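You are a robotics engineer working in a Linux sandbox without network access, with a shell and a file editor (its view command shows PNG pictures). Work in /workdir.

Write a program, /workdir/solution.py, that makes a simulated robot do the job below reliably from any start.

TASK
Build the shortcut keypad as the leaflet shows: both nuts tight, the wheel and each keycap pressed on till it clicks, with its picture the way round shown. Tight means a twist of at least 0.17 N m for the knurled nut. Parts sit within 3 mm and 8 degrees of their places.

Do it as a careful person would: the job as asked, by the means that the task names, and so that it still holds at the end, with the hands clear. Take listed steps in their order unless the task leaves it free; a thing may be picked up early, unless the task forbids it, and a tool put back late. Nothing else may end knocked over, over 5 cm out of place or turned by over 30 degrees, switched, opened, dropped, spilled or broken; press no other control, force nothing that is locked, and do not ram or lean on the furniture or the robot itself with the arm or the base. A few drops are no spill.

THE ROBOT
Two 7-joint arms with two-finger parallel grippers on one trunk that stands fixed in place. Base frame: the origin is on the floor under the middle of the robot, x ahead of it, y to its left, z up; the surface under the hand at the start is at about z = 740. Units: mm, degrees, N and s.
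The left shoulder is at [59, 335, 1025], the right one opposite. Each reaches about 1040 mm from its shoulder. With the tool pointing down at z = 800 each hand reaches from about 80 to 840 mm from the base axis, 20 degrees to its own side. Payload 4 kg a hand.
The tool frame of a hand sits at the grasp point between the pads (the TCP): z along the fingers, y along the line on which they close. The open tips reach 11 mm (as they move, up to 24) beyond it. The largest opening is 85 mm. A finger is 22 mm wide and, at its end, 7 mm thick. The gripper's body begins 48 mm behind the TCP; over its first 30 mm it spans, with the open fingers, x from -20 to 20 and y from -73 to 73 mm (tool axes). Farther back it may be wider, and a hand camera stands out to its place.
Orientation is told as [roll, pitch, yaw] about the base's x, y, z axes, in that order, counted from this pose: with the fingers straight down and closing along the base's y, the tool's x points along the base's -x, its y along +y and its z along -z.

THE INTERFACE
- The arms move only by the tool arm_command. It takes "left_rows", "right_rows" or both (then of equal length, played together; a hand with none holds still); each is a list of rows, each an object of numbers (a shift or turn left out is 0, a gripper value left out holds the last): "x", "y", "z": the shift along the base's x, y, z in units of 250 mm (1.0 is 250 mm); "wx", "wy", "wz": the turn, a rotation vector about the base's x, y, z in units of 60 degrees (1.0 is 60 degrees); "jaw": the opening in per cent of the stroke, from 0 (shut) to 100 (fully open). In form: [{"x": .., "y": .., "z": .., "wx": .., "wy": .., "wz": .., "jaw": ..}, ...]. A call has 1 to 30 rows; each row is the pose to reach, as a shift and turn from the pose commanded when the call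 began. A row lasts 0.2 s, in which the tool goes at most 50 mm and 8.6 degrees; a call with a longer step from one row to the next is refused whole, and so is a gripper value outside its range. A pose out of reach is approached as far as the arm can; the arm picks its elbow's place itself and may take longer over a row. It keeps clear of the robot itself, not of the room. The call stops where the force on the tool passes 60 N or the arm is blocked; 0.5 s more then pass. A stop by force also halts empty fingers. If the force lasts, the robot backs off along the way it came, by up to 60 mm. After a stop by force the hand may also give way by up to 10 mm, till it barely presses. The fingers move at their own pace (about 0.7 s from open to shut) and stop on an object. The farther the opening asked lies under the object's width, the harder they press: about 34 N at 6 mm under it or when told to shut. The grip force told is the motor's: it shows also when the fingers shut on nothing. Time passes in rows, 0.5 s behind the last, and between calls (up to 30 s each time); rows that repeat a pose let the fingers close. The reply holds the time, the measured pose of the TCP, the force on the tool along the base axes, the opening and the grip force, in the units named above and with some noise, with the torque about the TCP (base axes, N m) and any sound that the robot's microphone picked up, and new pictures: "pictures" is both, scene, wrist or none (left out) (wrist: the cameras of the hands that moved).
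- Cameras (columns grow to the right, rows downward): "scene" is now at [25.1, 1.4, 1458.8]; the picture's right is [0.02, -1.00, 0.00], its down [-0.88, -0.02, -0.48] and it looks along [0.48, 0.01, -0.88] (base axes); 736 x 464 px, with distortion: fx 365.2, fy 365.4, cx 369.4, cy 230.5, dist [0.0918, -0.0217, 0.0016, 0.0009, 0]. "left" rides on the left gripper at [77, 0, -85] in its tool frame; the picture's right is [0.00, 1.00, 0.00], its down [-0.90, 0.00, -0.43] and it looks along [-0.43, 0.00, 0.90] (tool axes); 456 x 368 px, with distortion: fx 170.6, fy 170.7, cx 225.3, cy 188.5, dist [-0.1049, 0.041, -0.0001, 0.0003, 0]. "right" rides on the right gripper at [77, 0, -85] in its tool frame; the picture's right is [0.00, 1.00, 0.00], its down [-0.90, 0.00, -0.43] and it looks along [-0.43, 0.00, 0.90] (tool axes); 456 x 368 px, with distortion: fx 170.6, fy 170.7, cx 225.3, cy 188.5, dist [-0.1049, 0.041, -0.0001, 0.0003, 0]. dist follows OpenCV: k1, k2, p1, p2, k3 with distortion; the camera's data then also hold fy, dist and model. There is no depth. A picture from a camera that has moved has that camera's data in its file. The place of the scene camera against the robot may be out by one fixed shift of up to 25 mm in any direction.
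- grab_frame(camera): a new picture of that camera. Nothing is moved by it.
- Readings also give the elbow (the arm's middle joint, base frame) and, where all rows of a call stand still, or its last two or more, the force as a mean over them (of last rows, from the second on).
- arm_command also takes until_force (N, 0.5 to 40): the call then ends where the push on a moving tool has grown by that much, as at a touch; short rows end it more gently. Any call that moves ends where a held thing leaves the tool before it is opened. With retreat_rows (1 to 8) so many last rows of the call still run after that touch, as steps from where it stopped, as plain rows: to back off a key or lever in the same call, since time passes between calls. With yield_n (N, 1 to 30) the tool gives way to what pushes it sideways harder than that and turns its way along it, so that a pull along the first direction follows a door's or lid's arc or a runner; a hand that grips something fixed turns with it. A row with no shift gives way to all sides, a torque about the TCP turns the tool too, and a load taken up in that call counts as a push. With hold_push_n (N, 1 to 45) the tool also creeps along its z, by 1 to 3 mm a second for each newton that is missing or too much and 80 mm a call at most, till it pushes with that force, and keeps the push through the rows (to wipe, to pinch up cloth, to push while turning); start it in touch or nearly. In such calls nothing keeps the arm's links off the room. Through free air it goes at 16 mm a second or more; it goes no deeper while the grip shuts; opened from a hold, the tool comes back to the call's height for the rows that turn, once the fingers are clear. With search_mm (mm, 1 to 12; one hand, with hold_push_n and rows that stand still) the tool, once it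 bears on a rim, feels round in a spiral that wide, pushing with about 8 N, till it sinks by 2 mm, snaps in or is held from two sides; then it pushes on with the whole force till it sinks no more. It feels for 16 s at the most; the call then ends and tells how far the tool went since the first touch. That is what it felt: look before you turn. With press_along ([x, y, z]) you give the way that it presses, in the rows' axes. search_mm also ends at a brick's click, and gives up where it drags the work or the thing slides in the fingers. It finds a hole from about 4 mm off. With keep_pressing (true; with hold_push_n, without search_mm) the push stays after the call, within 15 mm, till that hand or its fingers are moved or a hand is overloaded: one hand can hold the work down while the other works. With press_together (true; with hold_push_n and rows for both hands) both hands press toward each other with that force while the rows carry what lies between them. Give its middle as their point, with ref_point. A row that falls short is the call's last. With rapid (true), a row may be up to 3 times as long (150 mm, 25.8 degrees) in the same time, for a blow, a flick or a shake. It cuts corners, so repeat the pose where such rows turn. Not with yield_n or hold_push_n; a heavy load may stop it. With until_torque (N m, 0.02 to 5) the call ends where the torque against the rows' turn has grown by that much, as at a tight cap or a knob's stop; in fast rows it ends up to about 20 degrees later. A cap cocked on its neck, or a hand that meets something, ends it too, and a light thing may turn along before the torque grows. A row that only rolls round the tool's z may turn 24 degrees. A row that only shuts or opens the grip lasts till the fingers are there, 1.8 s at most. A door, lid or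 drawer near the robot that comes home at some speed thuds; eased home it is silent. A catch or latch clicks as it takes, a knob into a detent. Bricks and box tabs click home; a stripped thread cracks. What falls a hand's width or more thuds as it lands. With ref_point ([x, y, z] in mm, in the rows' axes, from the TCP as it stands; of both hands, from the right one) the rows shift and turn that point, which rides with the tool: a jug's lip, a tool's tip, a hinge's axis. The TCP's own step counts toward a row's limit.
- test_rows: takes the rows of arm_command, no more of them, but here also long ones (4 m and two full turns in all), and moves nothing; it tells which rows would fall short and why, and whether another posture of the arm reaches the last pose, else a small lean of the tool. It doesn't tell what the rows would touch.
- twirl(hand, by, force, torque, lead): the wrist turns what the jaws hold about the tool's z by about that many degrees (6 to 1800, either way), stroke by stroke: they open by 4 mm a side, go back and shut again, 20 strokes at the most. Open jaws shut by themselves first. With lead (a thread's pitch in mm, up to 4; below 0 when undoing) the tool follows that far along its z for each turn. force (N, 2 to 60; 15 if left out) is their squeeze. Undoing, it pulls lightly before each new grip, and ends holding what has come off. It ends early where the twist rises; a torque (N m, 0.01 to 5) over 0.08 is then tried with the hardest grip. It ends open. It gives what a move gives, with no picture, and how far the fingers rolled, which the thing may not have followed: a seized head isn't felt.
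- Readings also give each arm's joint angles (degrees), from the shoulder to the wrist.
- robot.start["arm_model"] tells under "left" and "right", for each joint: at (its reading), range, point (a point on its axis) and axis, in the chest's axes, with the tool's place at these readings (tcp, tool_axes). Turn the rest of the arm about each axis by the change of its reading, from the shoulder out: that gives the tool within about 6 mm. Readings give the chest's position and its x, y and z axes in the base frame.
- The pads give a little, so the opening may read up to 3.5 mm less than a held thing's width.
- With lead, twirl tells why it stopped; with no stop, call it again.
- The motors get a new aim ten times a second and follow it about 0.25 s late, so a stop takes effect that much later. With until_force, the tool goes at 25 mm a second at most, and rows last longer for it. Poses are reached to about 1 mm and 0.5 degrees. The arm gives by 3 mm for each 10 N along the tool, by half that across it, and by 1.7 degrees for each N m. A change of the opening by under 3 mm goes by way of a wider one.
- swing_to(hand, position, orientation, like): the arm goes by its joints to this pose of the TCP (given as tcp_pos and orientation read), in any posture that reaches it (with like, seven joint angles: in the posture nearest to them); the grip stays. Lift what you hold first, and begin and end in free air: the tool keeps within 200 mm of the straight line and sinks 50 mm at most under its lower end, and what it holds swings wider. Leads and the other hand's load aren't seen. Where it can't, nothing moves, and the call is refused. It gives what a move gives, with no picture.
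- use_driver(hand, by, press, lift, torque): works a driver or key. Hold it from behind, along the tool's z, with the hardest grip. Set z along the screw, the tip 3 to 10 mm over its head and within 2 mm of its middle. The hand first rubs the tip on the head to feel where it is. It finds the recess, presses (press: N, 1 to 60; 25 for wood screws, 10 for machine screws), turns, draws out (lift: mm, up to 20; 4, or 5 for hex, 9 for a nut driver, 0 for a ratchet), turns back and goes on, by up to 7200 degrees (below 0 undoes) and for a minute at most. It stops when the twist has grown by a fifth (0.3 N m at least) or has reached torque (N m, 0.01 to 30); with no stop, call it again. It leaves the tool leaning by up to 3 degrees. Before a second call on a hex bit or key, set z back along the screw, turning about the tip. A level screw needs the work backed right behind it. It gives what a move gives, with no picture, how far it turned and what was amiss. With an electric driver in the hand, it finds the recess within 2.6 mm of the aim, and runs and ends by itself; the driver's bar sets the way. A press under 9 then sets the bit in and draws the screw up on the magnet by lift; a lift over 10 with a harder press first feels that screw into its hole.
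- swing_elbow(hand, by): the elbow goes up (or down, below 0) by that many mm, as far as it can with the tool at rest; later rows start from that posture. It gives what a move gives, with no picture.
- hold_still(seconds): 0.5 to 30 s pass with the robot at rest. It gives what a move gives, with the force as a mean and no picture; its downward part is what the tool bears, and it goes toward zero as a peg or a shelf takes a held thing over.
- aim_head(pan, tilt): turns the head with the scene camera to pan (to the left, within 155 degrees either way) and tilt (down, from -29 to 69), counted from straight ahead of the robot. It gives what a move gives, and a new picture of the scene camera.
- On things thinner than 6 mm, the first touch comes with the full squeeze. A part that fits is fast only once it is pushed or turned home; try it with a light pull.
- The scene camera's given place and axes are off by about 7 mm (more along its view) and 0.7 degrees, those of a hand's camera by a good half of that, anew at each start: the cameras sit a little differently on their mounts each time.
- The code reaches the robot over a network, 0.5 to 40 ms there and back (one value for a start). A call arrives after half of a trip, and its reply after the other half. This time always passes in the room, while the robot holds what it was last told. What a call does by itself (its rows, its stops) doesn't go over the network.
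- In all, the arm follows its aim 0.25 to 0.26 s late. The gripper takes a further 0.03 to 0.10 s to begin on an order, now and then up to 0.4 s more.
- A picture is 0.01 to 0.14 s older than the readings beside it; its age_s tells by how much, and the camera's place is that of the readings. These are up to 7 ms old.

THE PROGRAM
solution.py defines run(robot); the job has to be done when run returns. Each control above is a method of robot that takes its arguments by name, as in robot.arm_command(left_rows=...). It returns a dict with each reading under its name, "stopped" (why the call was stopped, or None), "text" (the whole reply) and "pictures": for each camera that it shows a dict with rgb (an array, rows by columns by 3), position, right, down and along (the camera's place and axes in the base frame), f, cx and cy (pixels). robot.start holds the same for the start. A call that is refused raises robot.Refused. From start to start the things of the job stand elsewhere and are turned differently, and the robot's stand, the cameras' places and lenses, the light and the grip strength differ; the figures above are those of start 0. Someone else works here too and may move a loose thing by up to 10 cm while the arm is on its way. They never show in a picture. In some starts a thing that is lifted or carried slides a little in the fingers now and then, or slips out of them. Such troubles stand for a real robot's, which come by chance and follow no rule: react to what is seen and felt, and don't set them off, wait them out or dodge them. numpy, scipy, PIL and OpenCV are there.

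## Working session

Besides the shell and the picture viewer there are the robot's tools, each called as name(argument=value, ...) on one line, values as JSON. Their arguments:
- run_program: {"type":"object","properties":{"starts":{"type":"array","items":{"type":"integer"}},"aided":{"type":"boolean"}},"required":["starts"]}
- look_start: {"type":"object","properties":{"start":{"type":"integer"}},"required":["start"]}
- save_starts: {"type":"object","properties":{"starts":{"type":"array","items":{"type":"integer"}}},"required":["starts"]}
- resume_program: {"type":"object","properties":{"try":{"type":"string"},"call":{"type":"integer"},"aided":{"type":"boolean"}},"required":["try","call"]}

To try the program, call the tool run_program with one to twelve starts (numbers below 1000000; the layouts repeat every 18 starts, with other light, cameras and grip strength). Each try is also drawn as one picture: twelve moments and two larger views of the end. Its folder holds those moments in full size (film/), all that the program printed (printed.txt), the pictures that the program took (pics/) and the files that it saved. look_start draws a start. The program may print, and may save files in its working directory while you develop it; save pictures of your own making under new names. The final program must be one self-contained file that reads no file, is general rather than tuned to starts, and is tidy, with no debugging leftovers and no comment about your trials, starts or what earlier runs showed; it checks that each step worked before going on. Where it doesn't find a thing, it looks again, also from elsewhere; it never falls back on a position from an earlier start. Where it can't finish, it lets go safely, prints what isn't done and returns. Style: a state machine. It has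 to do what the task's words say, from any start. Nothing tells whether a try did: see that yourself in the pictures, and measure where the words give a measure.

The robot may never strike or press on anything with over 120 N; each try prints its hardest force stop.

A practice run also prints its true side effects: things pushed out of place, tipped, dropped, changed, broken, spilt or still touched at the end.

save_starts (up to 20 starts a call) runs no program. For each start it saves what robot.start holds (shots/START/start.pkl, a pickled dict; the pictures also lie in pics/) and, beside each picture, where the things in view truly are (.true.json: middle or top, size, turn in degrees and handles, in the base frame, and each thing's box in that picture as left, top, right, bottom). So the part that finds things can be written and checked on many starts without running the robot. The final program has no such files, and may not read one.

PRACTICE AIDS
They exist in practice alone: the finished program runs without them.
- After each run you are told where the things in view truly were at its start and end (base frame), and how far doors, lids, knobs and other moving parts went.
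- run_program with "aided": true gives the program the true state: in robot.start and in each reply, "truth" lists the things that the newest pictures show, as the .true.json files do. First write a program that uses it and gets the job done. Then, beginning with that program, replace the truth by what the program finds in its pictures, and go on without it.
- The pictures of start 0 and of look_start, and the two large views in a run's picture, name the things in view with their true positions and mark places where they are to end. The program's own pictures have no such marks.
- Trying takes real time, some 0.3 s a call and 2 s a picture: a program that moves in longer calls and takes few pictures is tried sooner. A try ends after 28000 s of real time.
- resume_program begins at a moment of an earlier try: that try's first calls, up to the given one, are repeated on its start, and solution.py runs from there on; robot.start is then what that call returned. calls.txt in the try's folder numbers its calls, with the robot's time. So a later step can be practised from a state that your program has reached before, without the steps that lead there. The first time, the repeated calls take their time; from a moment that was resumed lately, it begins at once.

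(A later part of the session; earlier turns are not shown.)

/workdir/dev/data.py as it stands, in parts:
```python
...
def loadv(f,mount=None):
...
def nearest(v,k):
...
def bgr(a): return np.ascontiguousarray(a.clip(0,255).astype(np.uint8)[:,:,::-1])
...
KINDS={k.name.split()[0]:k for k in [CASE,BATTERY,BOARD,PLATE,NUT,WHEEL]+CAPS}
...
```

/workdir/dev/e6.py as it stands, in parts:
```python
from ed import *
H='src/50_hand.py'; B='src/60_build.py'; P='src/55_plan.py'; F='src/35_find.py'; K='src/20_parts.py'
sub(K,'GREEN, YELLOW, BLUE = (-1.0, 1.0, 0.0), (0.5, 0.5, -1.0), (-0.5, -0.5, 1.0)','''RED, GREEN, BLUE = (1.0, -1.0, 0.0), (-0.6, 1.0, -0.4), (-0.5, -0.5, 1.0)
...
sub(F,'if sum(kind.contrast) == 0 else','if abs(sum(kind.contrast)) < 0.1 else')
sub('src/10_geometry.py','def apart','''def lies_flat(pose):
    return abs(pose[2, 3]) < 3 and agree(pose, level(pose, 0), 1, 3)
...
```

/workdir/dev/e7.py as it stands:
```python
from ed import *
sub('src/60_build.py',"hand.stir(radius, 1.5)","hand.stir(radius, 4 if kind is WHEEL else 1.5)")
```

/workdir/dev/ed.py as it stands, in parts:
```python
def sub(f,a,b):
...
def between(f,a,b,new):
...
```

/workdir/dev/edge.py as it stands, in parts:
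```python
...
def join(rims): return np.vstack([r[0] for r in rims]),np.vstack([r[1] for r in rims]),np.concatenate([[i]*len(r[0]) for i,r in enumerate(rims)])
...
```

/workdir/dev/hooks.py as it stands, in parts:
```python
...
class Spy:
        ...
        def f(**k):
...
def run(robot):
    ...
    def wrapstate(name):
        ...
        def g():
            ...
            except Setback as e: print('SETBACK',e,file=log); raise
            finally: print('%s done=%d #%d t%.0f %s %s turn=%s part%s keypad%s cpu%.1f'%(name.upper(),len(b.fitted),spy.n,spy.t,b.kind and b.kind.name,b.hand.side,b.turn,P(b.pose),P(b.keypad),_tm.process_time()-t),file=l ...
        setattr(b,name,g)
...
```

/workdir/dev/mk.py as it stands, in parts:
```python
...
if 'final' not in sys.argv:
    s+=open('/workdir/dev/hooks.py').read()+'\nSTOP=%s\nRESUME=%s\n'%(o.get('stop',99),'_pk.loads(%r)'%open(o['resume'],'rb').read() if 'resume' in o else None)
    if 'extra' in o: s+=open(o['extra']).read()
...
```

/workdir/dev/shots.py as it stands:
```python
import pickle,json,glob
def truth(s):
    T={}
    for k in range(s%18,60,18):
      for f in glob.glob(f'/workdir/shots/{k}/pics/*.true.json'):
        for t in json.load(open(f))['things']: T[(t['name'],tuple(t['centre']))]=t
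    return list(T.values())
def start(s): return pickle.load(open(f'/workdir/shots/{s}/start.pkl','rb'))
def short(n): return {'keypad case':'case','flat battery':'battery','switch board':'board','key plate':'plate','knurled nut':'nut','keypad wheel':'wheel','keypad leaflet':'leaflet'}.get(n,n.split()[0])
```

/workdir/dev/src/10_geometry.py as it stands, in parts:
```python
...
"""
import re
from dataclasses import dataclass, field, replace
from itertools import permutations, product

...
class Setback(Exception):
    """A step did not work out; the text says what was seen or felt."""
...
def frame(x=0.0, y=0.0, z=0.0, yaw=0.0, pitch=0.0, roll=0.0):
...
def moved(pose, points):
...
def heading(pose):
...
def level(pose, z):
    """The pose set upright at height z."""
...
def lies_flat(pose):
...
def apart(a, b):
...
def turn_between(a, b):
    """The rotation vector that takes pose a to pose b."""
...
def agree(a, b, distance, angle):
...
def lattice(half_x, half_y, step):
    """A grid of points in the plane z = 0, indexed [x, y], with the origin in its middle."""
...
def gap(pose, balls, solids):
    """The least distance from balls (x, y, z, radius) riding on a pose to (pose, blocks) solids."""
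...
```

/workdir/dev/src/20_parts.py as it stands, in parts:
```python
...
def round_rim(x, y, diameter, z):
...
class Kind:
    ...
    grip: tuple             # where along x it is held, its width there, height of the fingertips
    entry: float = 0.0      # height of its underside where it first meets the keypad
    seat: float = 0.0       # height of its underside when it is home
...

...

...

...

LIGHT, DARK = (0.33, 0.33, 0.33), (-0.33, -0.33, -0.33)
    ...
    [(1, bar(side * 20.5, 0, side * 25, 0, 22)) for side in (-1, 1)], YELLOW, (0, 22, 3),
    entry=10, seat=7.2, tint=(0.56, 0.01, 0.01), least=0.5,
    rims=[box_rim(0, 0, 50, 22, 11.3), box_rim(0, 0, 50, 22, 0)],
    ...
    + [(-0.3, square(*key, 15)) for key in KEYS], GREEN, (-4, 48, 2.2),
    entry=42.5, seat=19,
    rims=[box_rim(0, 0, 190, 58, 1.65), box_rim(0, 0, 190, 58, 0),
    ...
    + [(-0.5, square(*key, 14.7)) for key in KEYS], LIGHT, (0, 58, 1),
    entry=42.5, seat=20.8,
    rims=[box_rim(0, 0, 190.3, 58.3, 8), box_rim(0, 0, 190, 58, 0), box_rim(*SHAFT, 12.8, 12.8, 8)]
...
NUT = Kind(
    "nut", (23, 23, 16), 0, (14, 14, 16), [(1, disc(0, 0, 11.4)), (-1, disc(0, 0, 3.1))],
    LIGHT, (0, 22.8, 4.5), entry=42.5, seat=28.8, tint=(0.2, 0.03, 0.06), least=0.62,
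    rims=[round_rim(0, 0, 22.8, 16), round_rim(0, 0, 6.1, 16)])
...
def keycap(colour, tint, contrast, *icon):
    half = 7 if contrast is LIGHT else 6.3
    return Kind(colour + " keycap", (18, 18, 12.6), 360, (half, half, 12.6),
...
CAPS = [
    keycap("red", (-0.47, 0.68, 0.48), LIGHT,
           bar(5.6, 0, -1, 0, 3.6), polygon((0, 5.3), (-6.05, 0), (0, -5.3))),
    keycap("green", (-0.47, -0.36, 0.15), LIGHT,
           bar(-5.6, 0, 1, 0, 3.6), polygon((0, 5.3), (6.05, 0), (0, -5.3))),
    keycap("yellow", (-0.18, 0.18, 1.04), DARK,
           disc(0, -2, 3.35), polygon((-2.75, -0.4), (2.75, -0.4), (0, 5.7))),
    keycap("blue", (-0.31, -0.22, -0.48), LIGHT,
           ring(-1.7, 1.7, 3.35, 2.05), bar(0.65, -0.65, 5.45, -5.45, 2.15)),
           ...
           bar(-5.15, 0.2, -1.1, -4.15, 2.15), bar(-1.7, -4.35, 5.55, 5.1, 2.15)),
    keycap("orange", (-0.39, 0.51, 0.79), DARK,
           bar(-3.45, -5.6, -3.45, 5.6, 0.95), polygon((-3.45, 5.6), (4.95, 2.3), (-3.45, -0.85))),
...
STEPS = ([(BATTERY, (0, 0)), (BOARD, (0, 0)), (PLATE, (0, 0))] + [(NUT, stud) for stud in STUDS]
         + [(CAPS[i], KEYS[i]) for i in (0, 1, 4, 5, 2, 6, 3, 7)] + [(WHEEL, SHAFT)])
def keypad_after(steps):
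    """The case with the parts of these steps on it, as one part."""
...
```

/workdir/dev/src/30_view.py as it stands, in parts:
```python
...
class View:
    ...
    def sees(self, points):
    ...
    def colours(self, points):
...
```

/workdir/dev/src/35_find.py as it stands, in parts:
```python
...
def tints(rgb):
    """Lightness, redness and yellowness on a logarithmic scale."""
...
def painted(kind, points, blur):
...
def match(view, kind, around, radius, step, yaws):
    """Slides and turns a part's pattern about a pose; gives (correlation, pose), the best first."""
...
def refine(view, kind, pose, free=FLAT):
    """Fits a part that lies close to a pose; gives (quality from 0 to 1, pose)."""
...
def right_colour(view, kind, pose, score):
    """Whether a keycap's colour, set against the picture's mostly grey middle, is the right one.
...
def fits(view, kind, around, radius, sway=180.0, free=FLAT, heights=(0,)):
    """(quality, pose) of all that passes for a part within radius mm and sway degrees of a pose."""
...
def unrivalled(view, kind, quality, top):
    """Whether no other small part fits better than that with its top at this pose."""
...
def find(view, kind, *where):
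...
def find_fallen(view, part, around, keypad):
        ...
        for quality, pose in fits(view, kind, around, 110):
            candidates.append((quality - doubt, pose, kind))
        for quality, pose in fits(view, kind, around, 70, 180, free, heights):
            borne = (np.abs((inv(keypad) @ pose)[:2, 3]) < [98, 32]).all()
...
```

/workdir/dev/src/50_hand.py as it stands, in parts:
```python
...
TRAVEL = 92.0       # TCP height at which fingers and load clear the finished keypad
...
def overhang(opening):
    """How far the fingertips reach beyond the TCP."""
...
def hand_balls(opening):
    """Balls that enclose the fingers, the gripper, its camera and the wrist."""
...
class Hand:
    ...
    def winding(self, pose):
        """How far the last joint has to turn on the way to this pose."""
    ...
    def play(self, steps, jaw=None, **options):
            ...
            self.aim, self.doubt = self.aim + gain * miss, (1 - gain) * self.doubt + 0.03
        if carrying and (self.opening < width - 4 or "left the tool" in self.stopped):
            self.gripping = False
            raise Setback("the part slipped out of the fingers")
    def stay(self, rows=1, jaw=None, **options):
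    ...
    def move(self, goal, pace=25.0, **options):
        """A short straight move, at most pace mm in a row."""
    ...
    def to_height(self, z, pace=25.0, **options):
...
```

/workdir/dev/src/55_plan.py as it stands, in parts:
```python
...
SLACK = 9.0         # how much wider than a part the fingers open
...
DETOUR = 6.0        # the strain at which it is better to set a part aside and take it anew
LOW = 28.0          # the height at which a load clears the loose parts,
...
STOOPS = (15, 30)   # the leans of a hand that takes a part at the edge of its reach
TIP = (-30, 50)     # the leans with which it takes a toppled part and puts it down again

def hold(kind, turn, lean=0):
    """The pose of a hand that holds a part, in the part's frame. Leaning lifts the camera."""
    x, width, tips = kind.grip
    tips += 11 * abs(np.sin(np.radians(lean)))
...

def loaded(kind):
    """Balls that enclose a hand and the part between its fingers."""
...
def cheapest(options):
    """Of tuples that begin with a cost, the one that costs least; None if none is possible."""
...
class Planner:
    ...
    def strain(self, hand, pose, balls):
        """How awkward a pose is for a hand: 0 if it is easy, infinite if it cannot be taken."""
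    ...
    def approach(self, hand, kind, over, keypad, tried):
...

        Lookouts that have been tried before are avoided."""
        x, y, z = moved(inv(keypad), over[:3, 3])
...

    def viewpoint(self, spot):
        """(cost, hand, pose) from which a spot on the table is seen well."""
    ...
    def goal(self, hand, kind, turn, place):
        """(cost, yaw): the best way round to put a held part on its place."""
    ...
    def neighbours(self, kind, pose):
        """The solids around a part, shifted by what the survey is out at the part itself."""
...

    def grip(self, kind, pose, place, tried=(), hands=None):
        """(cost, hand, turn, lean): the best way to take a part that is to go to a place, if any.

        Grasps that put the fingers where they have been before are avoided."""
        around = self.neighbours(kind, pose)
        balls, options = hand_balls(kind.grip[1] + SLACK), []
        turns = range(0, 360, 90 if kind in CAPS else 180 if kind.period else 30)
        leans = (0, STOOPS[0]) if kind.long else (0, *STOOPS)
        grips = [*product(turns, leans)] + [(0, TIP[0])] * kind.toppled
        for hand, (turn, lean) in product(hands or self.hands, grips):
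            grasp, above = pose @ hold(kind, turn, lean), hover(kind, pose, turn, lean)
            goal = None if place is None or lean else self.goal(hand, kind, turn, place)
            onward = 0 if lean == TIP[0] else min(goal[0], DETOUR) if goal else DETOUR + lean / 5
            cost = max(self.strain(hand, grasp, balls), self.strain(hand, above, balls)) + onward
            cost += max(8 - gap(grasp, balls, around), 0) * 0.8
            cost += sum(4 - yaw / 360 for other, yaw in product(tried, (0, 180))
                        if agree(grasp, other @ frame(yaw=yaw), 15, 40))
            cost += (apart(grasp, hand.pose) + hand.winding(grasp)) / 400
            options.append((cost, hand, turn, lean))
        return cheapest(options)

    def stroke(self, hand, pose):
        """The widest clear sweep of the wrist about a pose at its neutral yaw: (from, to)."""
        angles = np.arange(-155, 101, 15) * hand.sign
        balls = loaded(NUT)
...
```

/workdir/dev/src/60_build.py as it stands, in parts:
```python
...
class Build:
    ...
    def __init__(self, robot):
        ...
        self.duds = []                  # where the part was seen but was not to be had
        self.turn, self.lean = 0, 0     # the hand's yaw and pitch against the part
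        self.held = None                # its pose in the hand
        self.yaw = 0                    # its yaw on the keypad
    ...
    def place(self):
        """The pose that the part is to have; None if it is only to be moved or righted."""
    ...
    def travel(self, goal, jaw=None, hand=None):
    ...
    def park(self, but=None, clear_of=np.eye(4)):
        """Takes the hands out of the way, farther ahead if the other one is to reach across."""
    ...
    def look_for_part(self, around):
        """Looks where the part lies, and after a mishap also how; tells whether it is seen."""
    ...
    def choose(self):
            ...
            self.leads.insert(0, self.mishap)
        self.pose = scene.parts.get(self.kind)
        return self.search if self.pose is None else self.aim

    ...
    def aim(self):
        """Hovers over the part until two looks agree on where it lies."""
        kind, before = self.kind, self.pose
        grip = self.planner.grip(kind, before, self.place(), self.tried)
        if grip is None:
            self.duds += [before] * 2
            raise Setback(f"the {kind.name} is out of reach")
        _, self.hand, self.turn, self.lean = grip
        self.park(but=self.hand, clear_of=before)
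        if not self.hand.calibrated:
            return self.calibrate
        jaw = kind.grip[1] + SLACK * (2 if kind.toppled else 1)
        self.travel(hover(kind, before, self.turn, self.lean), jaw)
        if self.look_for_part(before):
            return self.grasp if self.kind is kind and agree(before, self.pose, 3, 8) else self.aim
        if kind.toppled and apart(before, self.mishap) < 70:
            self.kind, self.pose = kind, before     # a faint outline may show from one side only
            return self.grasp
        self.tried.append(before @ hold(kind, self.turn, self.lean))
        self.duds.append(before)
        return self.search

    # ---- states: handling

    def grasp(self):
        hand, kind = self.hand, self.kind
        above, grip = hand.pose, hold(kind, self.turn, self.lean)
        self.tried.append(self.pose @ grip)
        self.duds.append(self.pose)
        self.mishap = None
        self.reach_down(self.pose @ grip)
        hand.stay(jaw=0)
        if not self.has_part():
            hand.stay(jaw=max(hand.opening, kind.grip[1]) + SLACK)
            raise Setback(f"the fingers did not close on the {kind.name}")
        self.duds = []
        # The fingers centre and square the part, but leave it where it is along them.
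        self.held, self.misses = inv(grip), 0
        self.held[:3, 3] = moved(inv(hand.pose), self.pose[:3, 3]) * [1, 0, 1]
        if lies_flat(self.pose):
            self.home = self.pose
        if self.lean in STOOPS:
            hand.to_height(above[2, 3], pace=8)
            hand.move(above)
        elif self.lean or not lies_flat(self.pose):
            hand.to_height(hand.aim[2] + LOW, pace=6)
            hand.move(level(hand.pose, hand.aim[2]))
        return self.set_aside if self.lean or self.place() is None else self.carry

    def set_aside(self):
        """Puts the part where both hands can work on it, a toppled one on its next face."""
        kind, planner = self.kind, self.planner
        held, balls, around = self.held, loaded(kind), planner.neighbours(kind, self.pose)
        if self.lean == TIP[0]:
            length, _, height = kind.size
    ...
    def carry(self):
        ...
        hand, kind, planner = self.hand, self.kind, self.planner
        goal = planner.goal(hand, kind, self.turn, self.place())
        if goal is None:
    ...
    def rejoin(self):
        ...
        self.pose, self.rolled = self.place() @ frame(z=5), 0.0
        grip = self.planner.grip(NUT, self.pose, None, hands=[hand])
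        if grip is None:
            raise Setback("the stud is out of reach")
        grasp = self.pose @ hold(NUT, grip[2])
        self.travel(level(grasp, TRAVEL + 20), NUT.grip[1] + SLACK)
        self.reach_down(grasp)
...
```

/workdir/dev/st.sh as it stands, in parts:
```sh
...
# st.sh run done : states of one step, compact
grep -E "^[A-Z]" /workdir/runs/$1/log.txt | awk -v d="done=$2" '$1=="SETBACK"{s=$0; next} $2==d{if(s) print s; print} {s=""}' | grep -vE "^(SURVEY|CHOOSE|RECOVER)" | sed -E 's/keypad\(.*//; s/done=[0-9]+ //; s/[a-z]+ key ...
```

```bash
cd /workdir/dev; cat > t4.py <<'E'
from data import *
v=loadv('/workdir/runs/047_start121/v589_aim.pkl'); k=KINDS['blue']; p=v.q['part']
print(v.sees(moved(p,[[0,0,12.6]])), [(round(s,2),q[:2,3],round(heading(q))) for s,q in match(v,k,p,30,.8,np.arange(-180,180,10))[:3]])
print([(round(s,2),q[:2,3]) for s,q in fits(v,k,p,30)], refine(v,k,p)[0], right_colour(v,k,p,.9))
v.screens.append((v.q['keypad']@frame(z=6),keypad_after(STEPS[:11]).blocks)); print(find(v,k,p,30))
print(np.median(tints(v.rgb[20:200:4, ::4]), (0, 1)), tints(v.colours(moved(p@frame(z=12.6),lattice(7,7,1)))).mean((0,1)), np.median(tints(v.colours(moved(p,round_rim(0,0,60,0)[None,:,:3]))),(0,1)))
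cv2.imwrite('/workdir/tmp/a.png',bgr(v.rgb))
E
python3 t4.py
```

```text
[ True] [(np.float64(0.77), array([ 607.38, -239.49]), -147), (np.float64(0.48), array([ 596.85, -229.15]), 93), (np.float64(0.44), array([ 576.23, -228.24]), -157)]
[] 0.412824559211731 True
None
[4.89 0.08 0.17] [ 4.67 -0.12 -0.28] [4.67 0.08 0.18]
```

View /workdir/tmp/a.png

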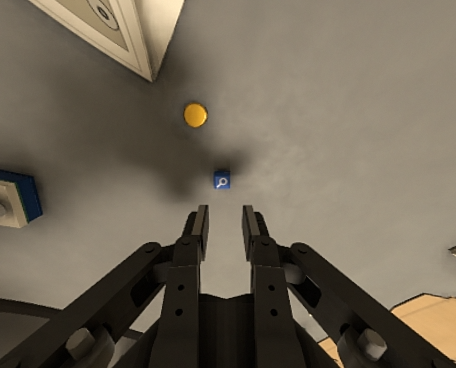

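```bash
cd /workdir/dev; cat > t5.py <<'E'
from data import *
from shots import truth
from multiprocessing import Pool
cv2.setNumThreads(1)
for c in CAPS: c.least=0.2
def one(f):
    v=loadv(f); n=v.q['kind'].split()[0]
    if n not in KINDS or KINDS[n] not in CAPS: return []
    k=KINDS[n]; v.screens.append((v.q['keypad']@frame(z=6),keypad_after(STEPS[:v.q['done']]).blocks))
    T=[t for t in v.q['truth'] or [] if t['name'].split()[0]==n]
    if any(t['tilt']>5 for t in T): return []
    out=[]; t=nearest(v,n)
    for q,p in fits(v,k,level(v.q['pose'],0),110):
        qq=refine(v,k,p)[0]; good=t is not None and agree(level(t,0),p,8,12)
        if good or unrivalled(v,k,q,p@frame(z=12.6)): out.append((n,'true' if good else 'turned' if t is not None and apart(t,p)<8 else 'false','aim' in f,qq))
    return out
F=sorted(glob.glob('/workdir/runs/0[34][47]_*/v*_aim.pkl')+glob.glob('/workdir/runs/0[34][47]_*/v*_search.pkl'))
R=sum(Pool(2).map(one,F,8),[])
for c in CAPS:
    n=c.name.split()[0]
    a=[r[3] for r in R if r[:3]==(n,'true',True)]
    print(n,len(a),np.sort(a)[:4],np.median(a).round(2),'turned',np.sort([r[3] for r in R if r[:2]==(n,'turned')])[-3:],'false',np.sort([r[3] for r in R if r[:2]==(n,'false')])[-4:])
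v=loadv('/workdir/runs/047_start121/v589_aim.pkl'); k=KINDS['blue']; P=lattice(10,10,.1)
cv2.imwrite('/workdir/tmp/a.png',np.hstack([bgr(v.colours(moved(v.q['part']@frame(z=12.6),P))),bgr(np.dstack([painted(k,P,.85)*255]*3))]))
E
time python3 t5.py
```

```text
red 27 [0.67 0.69 0.69 0.7 ] 0.75 turned [] false []
green 29 [0.73 0.73 0.73 0.73] 0.77 turned [] false [0.3  0.32 0.43]
yellow 129 [0.67 0.72 0.73 0.74] 0.78 turned [] false [0.42 0.47 0.48 0.5 ]
blue 32 [0.28 0.42 0.58 0.6 ] 0.73 turned [] false []
white 30 [0.68 0.69 0.71 0.73] 0.77 turned [] false []
black 28 [0.59 0.67 0.68 0.68] 0.73 turned [] false [0.26 0.26 0.27 0.33]
orange 24 [0.56 0.6  0.61 0.64] 0.72 turned [] false [0.29 0.3  0.33 0.35]
purple 24 [0.7  0.73 0.73 0.73] 0.77 turned [] false [0.52 0.67]
real	2m10.965s
user	4m4.707s
sys	0m6.152s
```

View /workdir/tmp/a.png

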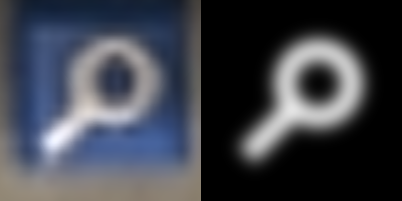

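```bash
cd /workdir/dev; cat > t6.py <<'E'
from data import *
from multiprocessing import Pool
cv2.setNumThreads(1)
for c in CAPS: c.least=0.2
V=dict(blue=[LIGHT,(1,0,0),(1.4,0,-.4),(1.5,0,-.8)],orange=[DARK,(-1,0,0),(-1.2,0,.4)],yellow=[DARK,(-1,0,0)],purple=[LIGHT])
def one(f):
    v=loadv(f); n=v.q['kind'].split()[0]
    if n not in V: return []
    v.screens.append((v.q['keypad']@frame(z=6),keypad_after(STEPS[:v.q['done']]).blocks))
    T=[t for t in v.q['truth'] or [] if t['name'].split()[0]==n]
    if any(t['tilt']>5 for t in T): return []
    out=[]; t=nearest(v,n)
    for i,c in enumerate(V[n]):
      k=replace(KINDS[n],contrast=c)
      for q,p in fits(v,k,level(v.q['pose'],0),110):
        qq=refine(v,k,p)[0]; good=t is not None and agree(level(t,0),p,8,12)
        if good or unrivalled(v,k,q,p@frame(z=12.6)):
            out.append((n,i,good,'aim' in f,qq,apart(t,p) if good else 0))
            if not good and qq>.44 and i==0: print(n,f[14:],round(qq,2),p[:2,3],min([(round(apart(a,p)),b) for b,a in v.things]))
    return out
F=sorted(glob.glob('/workdir/runs/0[34][47]_*/v*_aim.pkl')+glob.glob('/workdir/runs/0[34][47]_*/v*_search.pkl'))
R=sum(Pool(2).map(one,F,8),[])
for n in V:
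  for i,c in enumerate(V[n]):
    a=np.array([r[4:] for r in R if r[:4]==(n,i,True,True)])
    print(n,c,len(a),np.sort(a[:,0])[:4],np.median(a,0).round(2),'false',np.sort([r[4] for r in R if r[:3]==(n,i,False)])[-4:])
E
time python3 -u t6.py
```

```text
yellow 034_start37/v441_aim.pkl 0.47 [ 520.95 -116.97] (12, 'orange')
yellow 034_start37/v468_search.pkl 0.48 [735.68 -48.51] (112, 'wheel')
purple 034_start38/v549_aim.pkl 0.67 [657.94 -10.89] (88, 'purple')
purple 034_start38/v546_search.pkl 0.52 [650.56 -14.13] (82, 'purple')
yellow 034_start45/v532_aim.pkl 0.5 [ 371.26 -139.23] (12, 'yellow')
blue (0.33, 0.33, 0.33) 32 [0.28 0.42 0.58 0.6 ] [0.73 0.61] false []
blue (1, 0, 0) 32 [0.51 0.58 0.63 0.67] [0.74 0.57] false []
blue (1.4, 0, -0.4) 32 [0.62 0.62 0.64 0.65] [0.73 0.54] false []
blue (1.5, 0, -0.8) 32 [0.59 0.61 0.63 0.63] [0.71 0.54] false []
orange (-0.33, -0.33, -0.33) 24 [0.56 0.6  0.61 0.64] [0.72 0.39] false [0.29 0.3  0.33 0.35]
orange (-1, 0, 0) 24 [0.6  0.65 0.65 0.71] [0.75 0.38] false []
orange (-1.2, 0, 0.4) 24 [0.6  0.6  0.62 0.64] [0.73 0.39] false []
yellow (-0.33, -0.33, -0.33) 129 [0.67 0.72 0.73 0.74] [0.78 0.49] false [0.42 0.47 0.48 0.5 ]
yellow (-1, 0, 0) 129 [0.72 0.74 0.75 0.75] [0.78 0.49] false [0.32 0.35 0.46 0.56]
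purple (0.33, 0.33, 0.33) 24 [0.7  0.73 0.73 0.73] [0.77 0.55] false [0.52 0.67]
real	2m48.299s
user	5m19.438s
sys	0m7.464s
```

```bash
cd /workdir/dev; cat > /tmp/e.py <<'E'
from ed import *
sub('src/10_geometry.py','import re\n','import re\nfrom collections import namedtuple\n')
f='src/20_parts.py'
sub(f,'half = 7 if contrast is LIGHT else 6.3','half = 7 if sum(contrast) > 0 else 6.3')
sub(f,'(-0.31, -0.22, -0.48), LIGHT,','(-0.31, -0.22, -0.48), (1.3, 0.0, -0.3),')
sub(f,'(-0.39, 0.51, 0.79), DARK,','(-0.39, 0.51, 0.79), (-1.0, 0.0, 0.0),')
sub(f,'''    entry: float = 0.0 ''','''    shifts: tuple = ()      # how far along x from there it can also be held
    entry: float = 0.0 ''')
sub(f,'    entry=10, seat=7.2,','    shifts=(-17, 17), entry=10, seat=7.2,')
sub(f,'    entry=42.5, seat=19,','    shifts=(-46, -23, 23), entry=42.5, seat=19,')
sub(f,'    entry=42.5, seat=20.8,','    shifts=(-66, -44, -22, 22, 44, 66), entry=42.5, seat=20.8,')
f='src/35_find.py'
sub(f,'''            candidates.append((quality - doubt, pose, kind))
''','''            meant = part is NUT and bool(kind.rims) and apart(pose, around) < 30    # of the two
            candidates.append((quality - doubt + 0.3 * meant, pose, kind))
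''')
sub('src/50_hand.py','''        if carrying and (self.opening < width - 4 or "left the tool" in self.stopped):
''','''        lost = not self.gripping or self.opening < width - 4 or "left the tool" in self.stopped
        if carrying and lost:
''')
f='src/55_plan.py'
between(f,'\n\ndef hold(','def loaded','''
# A hand's yaw and pitch against a part, and how far from the usual place it takes hold.
Grip = namedtuple("Grip", "turn lean shift", defaults=(0, 0))


def hold(kind, turn, lean=0, shift=0):
    """The pose of a hand that holds a part, in the part's frame. Leaning lifts the camera."""
    x, width, tips = kind.grip
    tips += 11 * abs(np.sin(np.radians(lean)))
    return frame(x + shift, 0, tips, turn, lean) @ frame(z=overhang(width))


def hover(kind, pose, grip):
    """The upright pose from which a hand looks at a part before it takes it."""
    overhead = kind.toppled and not kind.rims       # an outline is seen best from straight above
    ahead = 70 if overhead else 3 * max(grip.lean, 0)
    return level(pose @ hold(kind, grip.turn), TRAVEL + pose[2, 3]) @ frame(ahead)


''')
between(f,'    def grip(self','    def stroke','''    def grip(self, kind, pose, place, tried=(), hands=None):
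        """(cost, hand, grip): the best way to take a part that is to go to a place, if any.

        Grasps that put the fingers where they have been before are avoided."""
        around = self.neighbours(kind, pose)
        balls, options = hand_balls(kind.grip[1] + SLACK), []
        turns = range(0, 360, 90 if kind in CAPS else 180 if kind.period else 30)
        leans = (0, STOOPS[0]) if kind.long else (0, *STOOPS)
        grips = [Grip(turn, lean) for turn, lean in product(turns, leans)]
        grips += [Grip(turn, 0, shift) for turn, shift in product(turns, kind.shifts)]
        for hand, grip in product(hands or self.hands, grips + [Grip(0, TIP[0])] * kind.toppled):
            grasp, above = pose @ hold(kind, *grip), hover(kind, pose, grip)
            cost = DETOUR + grip.lean / 5 + abs(grip.shift) / 40 if grip.lean != TIP[0] else 0
            if cost == DETOUR and place is not None:
                cost = min(cost, (self.goal(hand, kind, grip.turn, place) or [DETOUR])[0])
            cost += max(self.strain(hand, grasp, balls), self.strain(hand, above, balls))
            cost += max(8 - gap(grasp, balls, around), 0) * 0.8
            cost += sum(4 - yaw / 360 for other, yaw in product(tried, (0, 180))
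                        if agree(grasp, other @ frame(yaw=yaw), 15, 40))
            cost += (apart(grasp, hand.pose) + hand.winding(grasp)) / 400
            options.append((cost, hand, grip))
        return cheapest(options)

''')
between(f,'''        Lookouts that have been tried before are avoided."""''','    def viewpoint','''        Lookouts that have been tried before, or that lie over loose parts, are avoided."""
        x, y, z = moved(inv(keypad), over[:3, 3])
        balls, options = loaded(kind), []
        for side, yaw, ahead in product((-1, 1), (0, 180), (45, 20, 0)):
            beside = side * (46 + 0.7 * kind.size[1])
            lookout = keypad @ frame(0, beside, z, yaw) @ frame(ahead)
            brink = frame(*moved(keypad, [x, beside, z]), heading(over))
            cost = self.strain(hand, lookout, balls) + self.strain(hand, brink, balls)
            cost += sum(agree(lookout, other, 12, 20) for other in tried)
            cost += any((np.abs((inv(lookout) @ spot)[:2, 3]) < kind.face[:2]).all()
                        for spot, _ in self.scene.spots)
            cost += apart(lookout, hand.pose) / 200 + norm(turn_between(lookout, over)) / 60
            options.append((cost - side * y / 10 - ahead / 30, lookout, brink))
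        return cheapest(options)

''')
f='src/60_build.py'
sub(f,'''        self.turn, self.lean = 0, 0     # the hand's yaw and pitch against the part
''','''        self.looks = 0                  # how often in a row the hand has aimed at it
        self.grip = Grip(0)             # how the hand takes it
''')
between(f,'''        kind, before = self.kind, self.pose
        grip =''','    # ---- states: handling','''        kind, before = self.kind, self.pose
        way = self.planner.grip(kind, before, self.place(), self.tried)
        if way is None:
            self.duds += [before] * 2
            raise Setback(f"the {kind.name} is out of reach")
        _, self.hand, self.grip = way
        self.park(but=self.hand, clear_of=before)
        if not self.hand.calibrated:
            return self.calibrate
        jaw = kind.grip[1] + SLACK * (2 if kind.toppled else 1)
        self.travel(hover(kind, before, self.grip), jaw)
        self.looks += 1
        if self.looks < 6 and self.look_for_part(before):
            return self.grasp if self.kind is kind and agree(before, self.pose, 3, 8) else self.aim
        if kind.toppled and apart(before, self.mishap) < 70:
            self.kind, self.pose = kind, before     # a faint outline may show from one side only
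            return self.grasp
        self.tried.append(before @ hold(kind, *self.grip))
        self.duds.append(before)
        self.looks = 0
        return self.search

''')
sub(f,'''        self.pose = scene.parts.get(self.kind)
''','''        self.pose, self.looks = scene.parts.get(self.kind), 0
''')
between(f,'    def grasp(self):','    def set_aside','''    def grasp(self):
        """Takes the part, and feels by its width that it has."""
        hand, kind, grip = self.hand, self.kind, self.grip
        above, grasp = hand.pose, self.pose @ hold(kind, *grip)
        self.tried.append(grasp)
        self.duds.append(self.pose)
        self.mishap = None
        self.reach_down(grasp)
        hand.stay(jaw=0)
        if not self.has_part():
            hand.stay(jaw=max(hand.opening, kind.grip[1]) + SLACK)
            raise Setback(f"the fingers did not close on the {kind.name}")
        self.duds, self.misses = [], 0
        # The fingers centre and square the part, but leave it where it is along them.
        self.held = inv(grasp) @ self.pose
        self.held[:3, 3] = moved(inv(hand.pose), self.pose[:3, 3]) * [1, 0, 1]
        if lies_flat(self.pose):
            self.home = self.pose
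        if grip.lean in STOOPS:
            hand.to_height(above[2, 3], pace=8)
            hand.move(above)
        elif grip.lean or not lies_flat(self.pose):
            hand.to_height(hand.aim[2] + LOW, pace=6)
            hand.move(level(hand.pose, hand.aim[2]))
        return self.set_aside if grip.lean or grip.shift or self.place() is None else self.carry

''')
sub(f,'if self.lean == TIP[0]:','if self.grip.lean == TIP[0]:')
sub(f,'planner.goal(hand, kind, self.turn,','planner.goal(hand, kind, self.grip.turn,')
sub(f,'''        grip = self.planner.grip(NUT, self.pose, None, hands=[hand])
        if grip is None:
            raise Setback("the stud is out of reach")
        grasp = self.pose @ hold(NUT, grip[2])
''','''        way = self.planner.grip(NUT, self.pose, None, hands=[hand])
        if way is None:
            raise Setback("the stud is out of reach")
        grasp = self.pose @ hold(NUT, way[2].turn)
''')
sub('hooks.py','b.hand.side,b.turn,',"b.hand.side,'/'.join(str(a) for i,a in enumerate(b.grip) if i==0 or any(b.grip[i:])),")
E
PYTHONPATH=. python3 /tmp/e.py; grep -n "self.turn\|self.lean" src/*; awk 'length>100{print FILENAME":"FNR": "$0}' src/*; sed -i 's/\[lr\] \[0-9\]+ None/[lr] [-0-9\\\/]+ None/' st.sh; ls ../runs/047_start119/b1*; python3 mk.py stop=3 resume=../runs/047_start119/b122.pkl
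```

```text
../runs/047_start119/b108.pkl
../runs/047_start119/b122.pkl
../runs/047_start119/b134.pkl
../runs/047_start119/b147.pkl
../runs/047_start119/b160.pkl
../runs/047_start119/b173.pkl
```

resume_program(try="047_start119", call=122, aided=true)

```text
start 119: the program ran to its end; ended at 345 s after 64 calls; force stops 0; side effects: none; picture: runs/048_start119/film.png
truly, at the start (base frame, mm): keypad case middle [536.0, 66.0, 761.0], turned -109.0 degrees; flat battery middle [357.0, 246.0, 746.0], turned 28.0 degrees; switch board middle [514.0, 310.0, 751.0], turned -96.0 degrees; key plate middle [657.0, 293.0, 744.0], turned -90.0 degrees; knurled nut middle [672.0, 31.0, 748.0], turned -69.0 degrees; knurled nut middle [679.0, 102.0, 748.0], turned -22.0 degrees; red keycap middle [570.0, -171.0, 746.0], turned -114.0 degrees; green keycap middle [577.0, -242.0, 746.0], turned 123.0 degrees; yellow keycap middle [329.0, 154.0, 746.0], turned 16.0 degrees; blue keycap middle [637.0, 132.0, 746.0], turned -152.0 degrees; white keycap middle [420.0, 191.0, 746.0], turned 66.0 degrees; black keycap middle [710.0, -247.0, 746.0], turned -77.0 degrees; orange keycap middle [430.0, 83.0, 746.0], turned -41.0 degrees; purple keycap middle [617.0, -201.0, 746.0], turned 105.0 degrees; keypad wheel middle [418.0, -20.0, 748.0], turned -58.0 degrees; keypad leaflet middle [843.0, 187.0, 873.0], turned -100.0 degrees
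truly, at the end (base frame, mm): keypad case middle [535.0, 66.0, 761.0], turned -109.0 degrees; switch board middle [535.0, 66.0, 770.0], turned -109.0 degrees; key plate middle [535.0, 66.0, 765.0], turned -109.0 degrees; knurled nut middle [672.0, 31.0, 748.0], turned -69.0 degrees; knurled nut middle [679.0, 102.0, 748.0], turned -22.0 degrees; red keycap middle [570.0, -171.0, 746.0], turned -114.0 degrees; green keycap middle [577.0, -242.0, 746.0], turned 123.0 degrees; yellow keycap middle [329.0, 154.0, 746.0], turned 16.0 degrees; blue keycap middle [641.0, 129.0, 746.0], turned -154.0 degrees; white keycap middle [420.0, 191.0, 746.0], turned 66.0 degrees; black keycap middle [710.0, -247.0, 746.0], turned -77.0 degrees; orange keycap middle [430.0, 83.0, 746.0], turned -41.0 degrees; purple keycap middle [617.0, -201.0, 746.0], turned 105.0 degrees; keypad wheel middle [418.0, -20.0, 748.0], turned -58.0 degrees; putty eraser middle [498.0, -510.0, 749.0], turned -98.0 degrees; pastels middle [598.0, -500.0, 750.0], turned -84.0 degrees
not done: nut, nut, red keycap, green keycap, white keycap, black keycap, yellow keycap, orange keycap, blue keycap, purple keycap, wheel
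```

```bash
cd /workdir/dev; ./st.sh 048_start119 2; grep -B7 -m1 SET_ASIDE ../runs/048_start119/log.txt | cut -c1-170; ls ../runs/047_start112/b1*
```

```text
AIM #6 plate l 180/0/-22 (623.1 137.3 9.1 y-106.3) | AIM #9 plate l 180/0/-44 (623.0 137.3 9.1 y-106.3) | GRASP #15 plate l 180/0/-44 (623.0 137.3 9.1 y-106.3) | SET_ASIDE #21 plate l 180/0/-44 (623.0 137.3 9.1 y-106.3) | AIM #24 plate r 0 (445.5 -89.5 0.0 y0.0) | CALIBRATE #36 plate r 0 (445.5 -89.5 0.0 y0.0) | AIM #42 plate r 0 (438.5 -100.0 0.0 y-0.3) | GRASP #46 plate r 0 (438.5 -100.0 0.0 y-0.3) | CARRY #52 plate r 0 (438.5 -100.0 0.0 y-0.3) | INSERT #55 plate r 0 (438.5 -100.0 0.0 y-0.3) | LAY_DOWN #57 plate r 0 (438.5 -100.0 0.0 y-0.3) | 
GRASP done=2 #15 t247 plate left turn=180/0/-44 part(623.0 137.3 9.1 y-106.3) keypad(536.5 65.2 0.0 y-109.7) cpu0.0
    #16 t249 l n3 -> 629.1 180.5 73.8 y73.6 w57.9 F[0.0, -1.1, -1.0] M[0.04, 0.03, -0.01]   | plate [-12.1 -42.5 -17.8] y-106 tilt1 g34
    #17 t255 l n30 -> 561.4 -109.1 48.2 y-177.0 w57.9 F[-0.4, -0.3, -0.3] M[0.05, -0.02, 0.01]   | plate [ 44.6   2.1 -17.2] y3 tilt1 g34
    #18 t258 l n9 -> 392.4 -100.4 46.6 y-179.9 w57.9 F[0.1, 0.1, -1.1] M[0.0, 0.04, -0.01]   | plate [ 44.6   0.4 -16.6] y0 tilt1 g35
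    #19 t259 l n1 until_force=3 -> 393.2 -101.1 27.0 y-179.9 w57.9 F[-0.6, 0.8, -0.7] M[0.0, 0.03, -0.02]   | plate [ 44.8   0.1 -17. ] y0 tilt1 g35
    #20 t261 l n8 until_force=3 -> 394.1 -99.4 21.6 y179.6 w57.9 F[-0.5, 0.9, 1.1] M[0.01, -0.18, -0.02]  as was asked; the commanded pose now lies on  | plate [ 44.9  -0
    #21 t262 l n1 jaw=67 -> 394.1 -99.5 21.6 y179.7 w67.8 F[-0.1, -0.3, 0.8] M[0.0, -0.01, -0.02]   
SET_ASIDE done=2 #21 t262 plate left turn=180/0/-44 part(623.0 137.3 9.1 y-106.3) keypad(536.5 65.2 0.0 y-109.7) cpu0.3
../runs/047_start112/b108.pkl
../runs/047_start112/b110.pkl
../runs/047_start112/b133.pkl
```

```bash
cd /workdir/dev; ls; ls src; wc -l src/*; ls ../runs | tail -30
```

```text
collect.py
collect2.py
data.py
e1.py
e10.py
e11.py
e12.py
e13.py
e14.py
e15.py
e2.py
e3.py
e4.py
e5.py
e6.py
e7.py
e8.py
e9.py
ed.py
edge.py
exp.py
geo.py
hooks.py
icon.py
inhand.py
lg.sh
mk.py
mkexp.py
mont.py
mounts.pkl
old
par.pkl
par2.pkl
sb.sh
shots.py
src
src_024
src_028
src_033
src_037
src_046
st.sh
t.py
t2.py
t3.py
t4.py
t5.py
t6.py
taim.py
tcal.py
tcal2.py
tchk.py
tfalse.py
tfind.py
thaul.py
theld.py
tight.sh
tkey.py
tkey2.py
tlay.py
top.pkl
tpat.py
tplan.py
treach.py
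tspots.py
tsurvey.py
ttilt.py
ttop.py
ttop2.py
x1.py
x2.py
x3.py
x4.py
x5.py
x6.py
x7.py
x8.py
10_geometry.py
20_parts.py
30_view.py
35_find.py
40_survey.py
50_hand.py
55_plan.py
60_build.py
  109 src/10_geometry.py
  226 src/20_parts.py
   36 src/30_view.py
  262 src/35_find.py
   89 src/40_survey.py
  166 src/50_hand.py
  225 src/55_plan.py
  505 src/60_build.py
 1618 total
038_start105
038_start106
038_start107
038_start108
038_start109
038_start110
038_start111
039_start105
040_start39
041_start39
042_start105
042_start106
042_start108
043_start105
044_start105
045_start105
046_start105
047_start112
047_start113
047_start114
047_start115
047_start116
047_start117
047_start118
047_start119
047_start120
047_start121
047_start122
047_start123
048_start119
```

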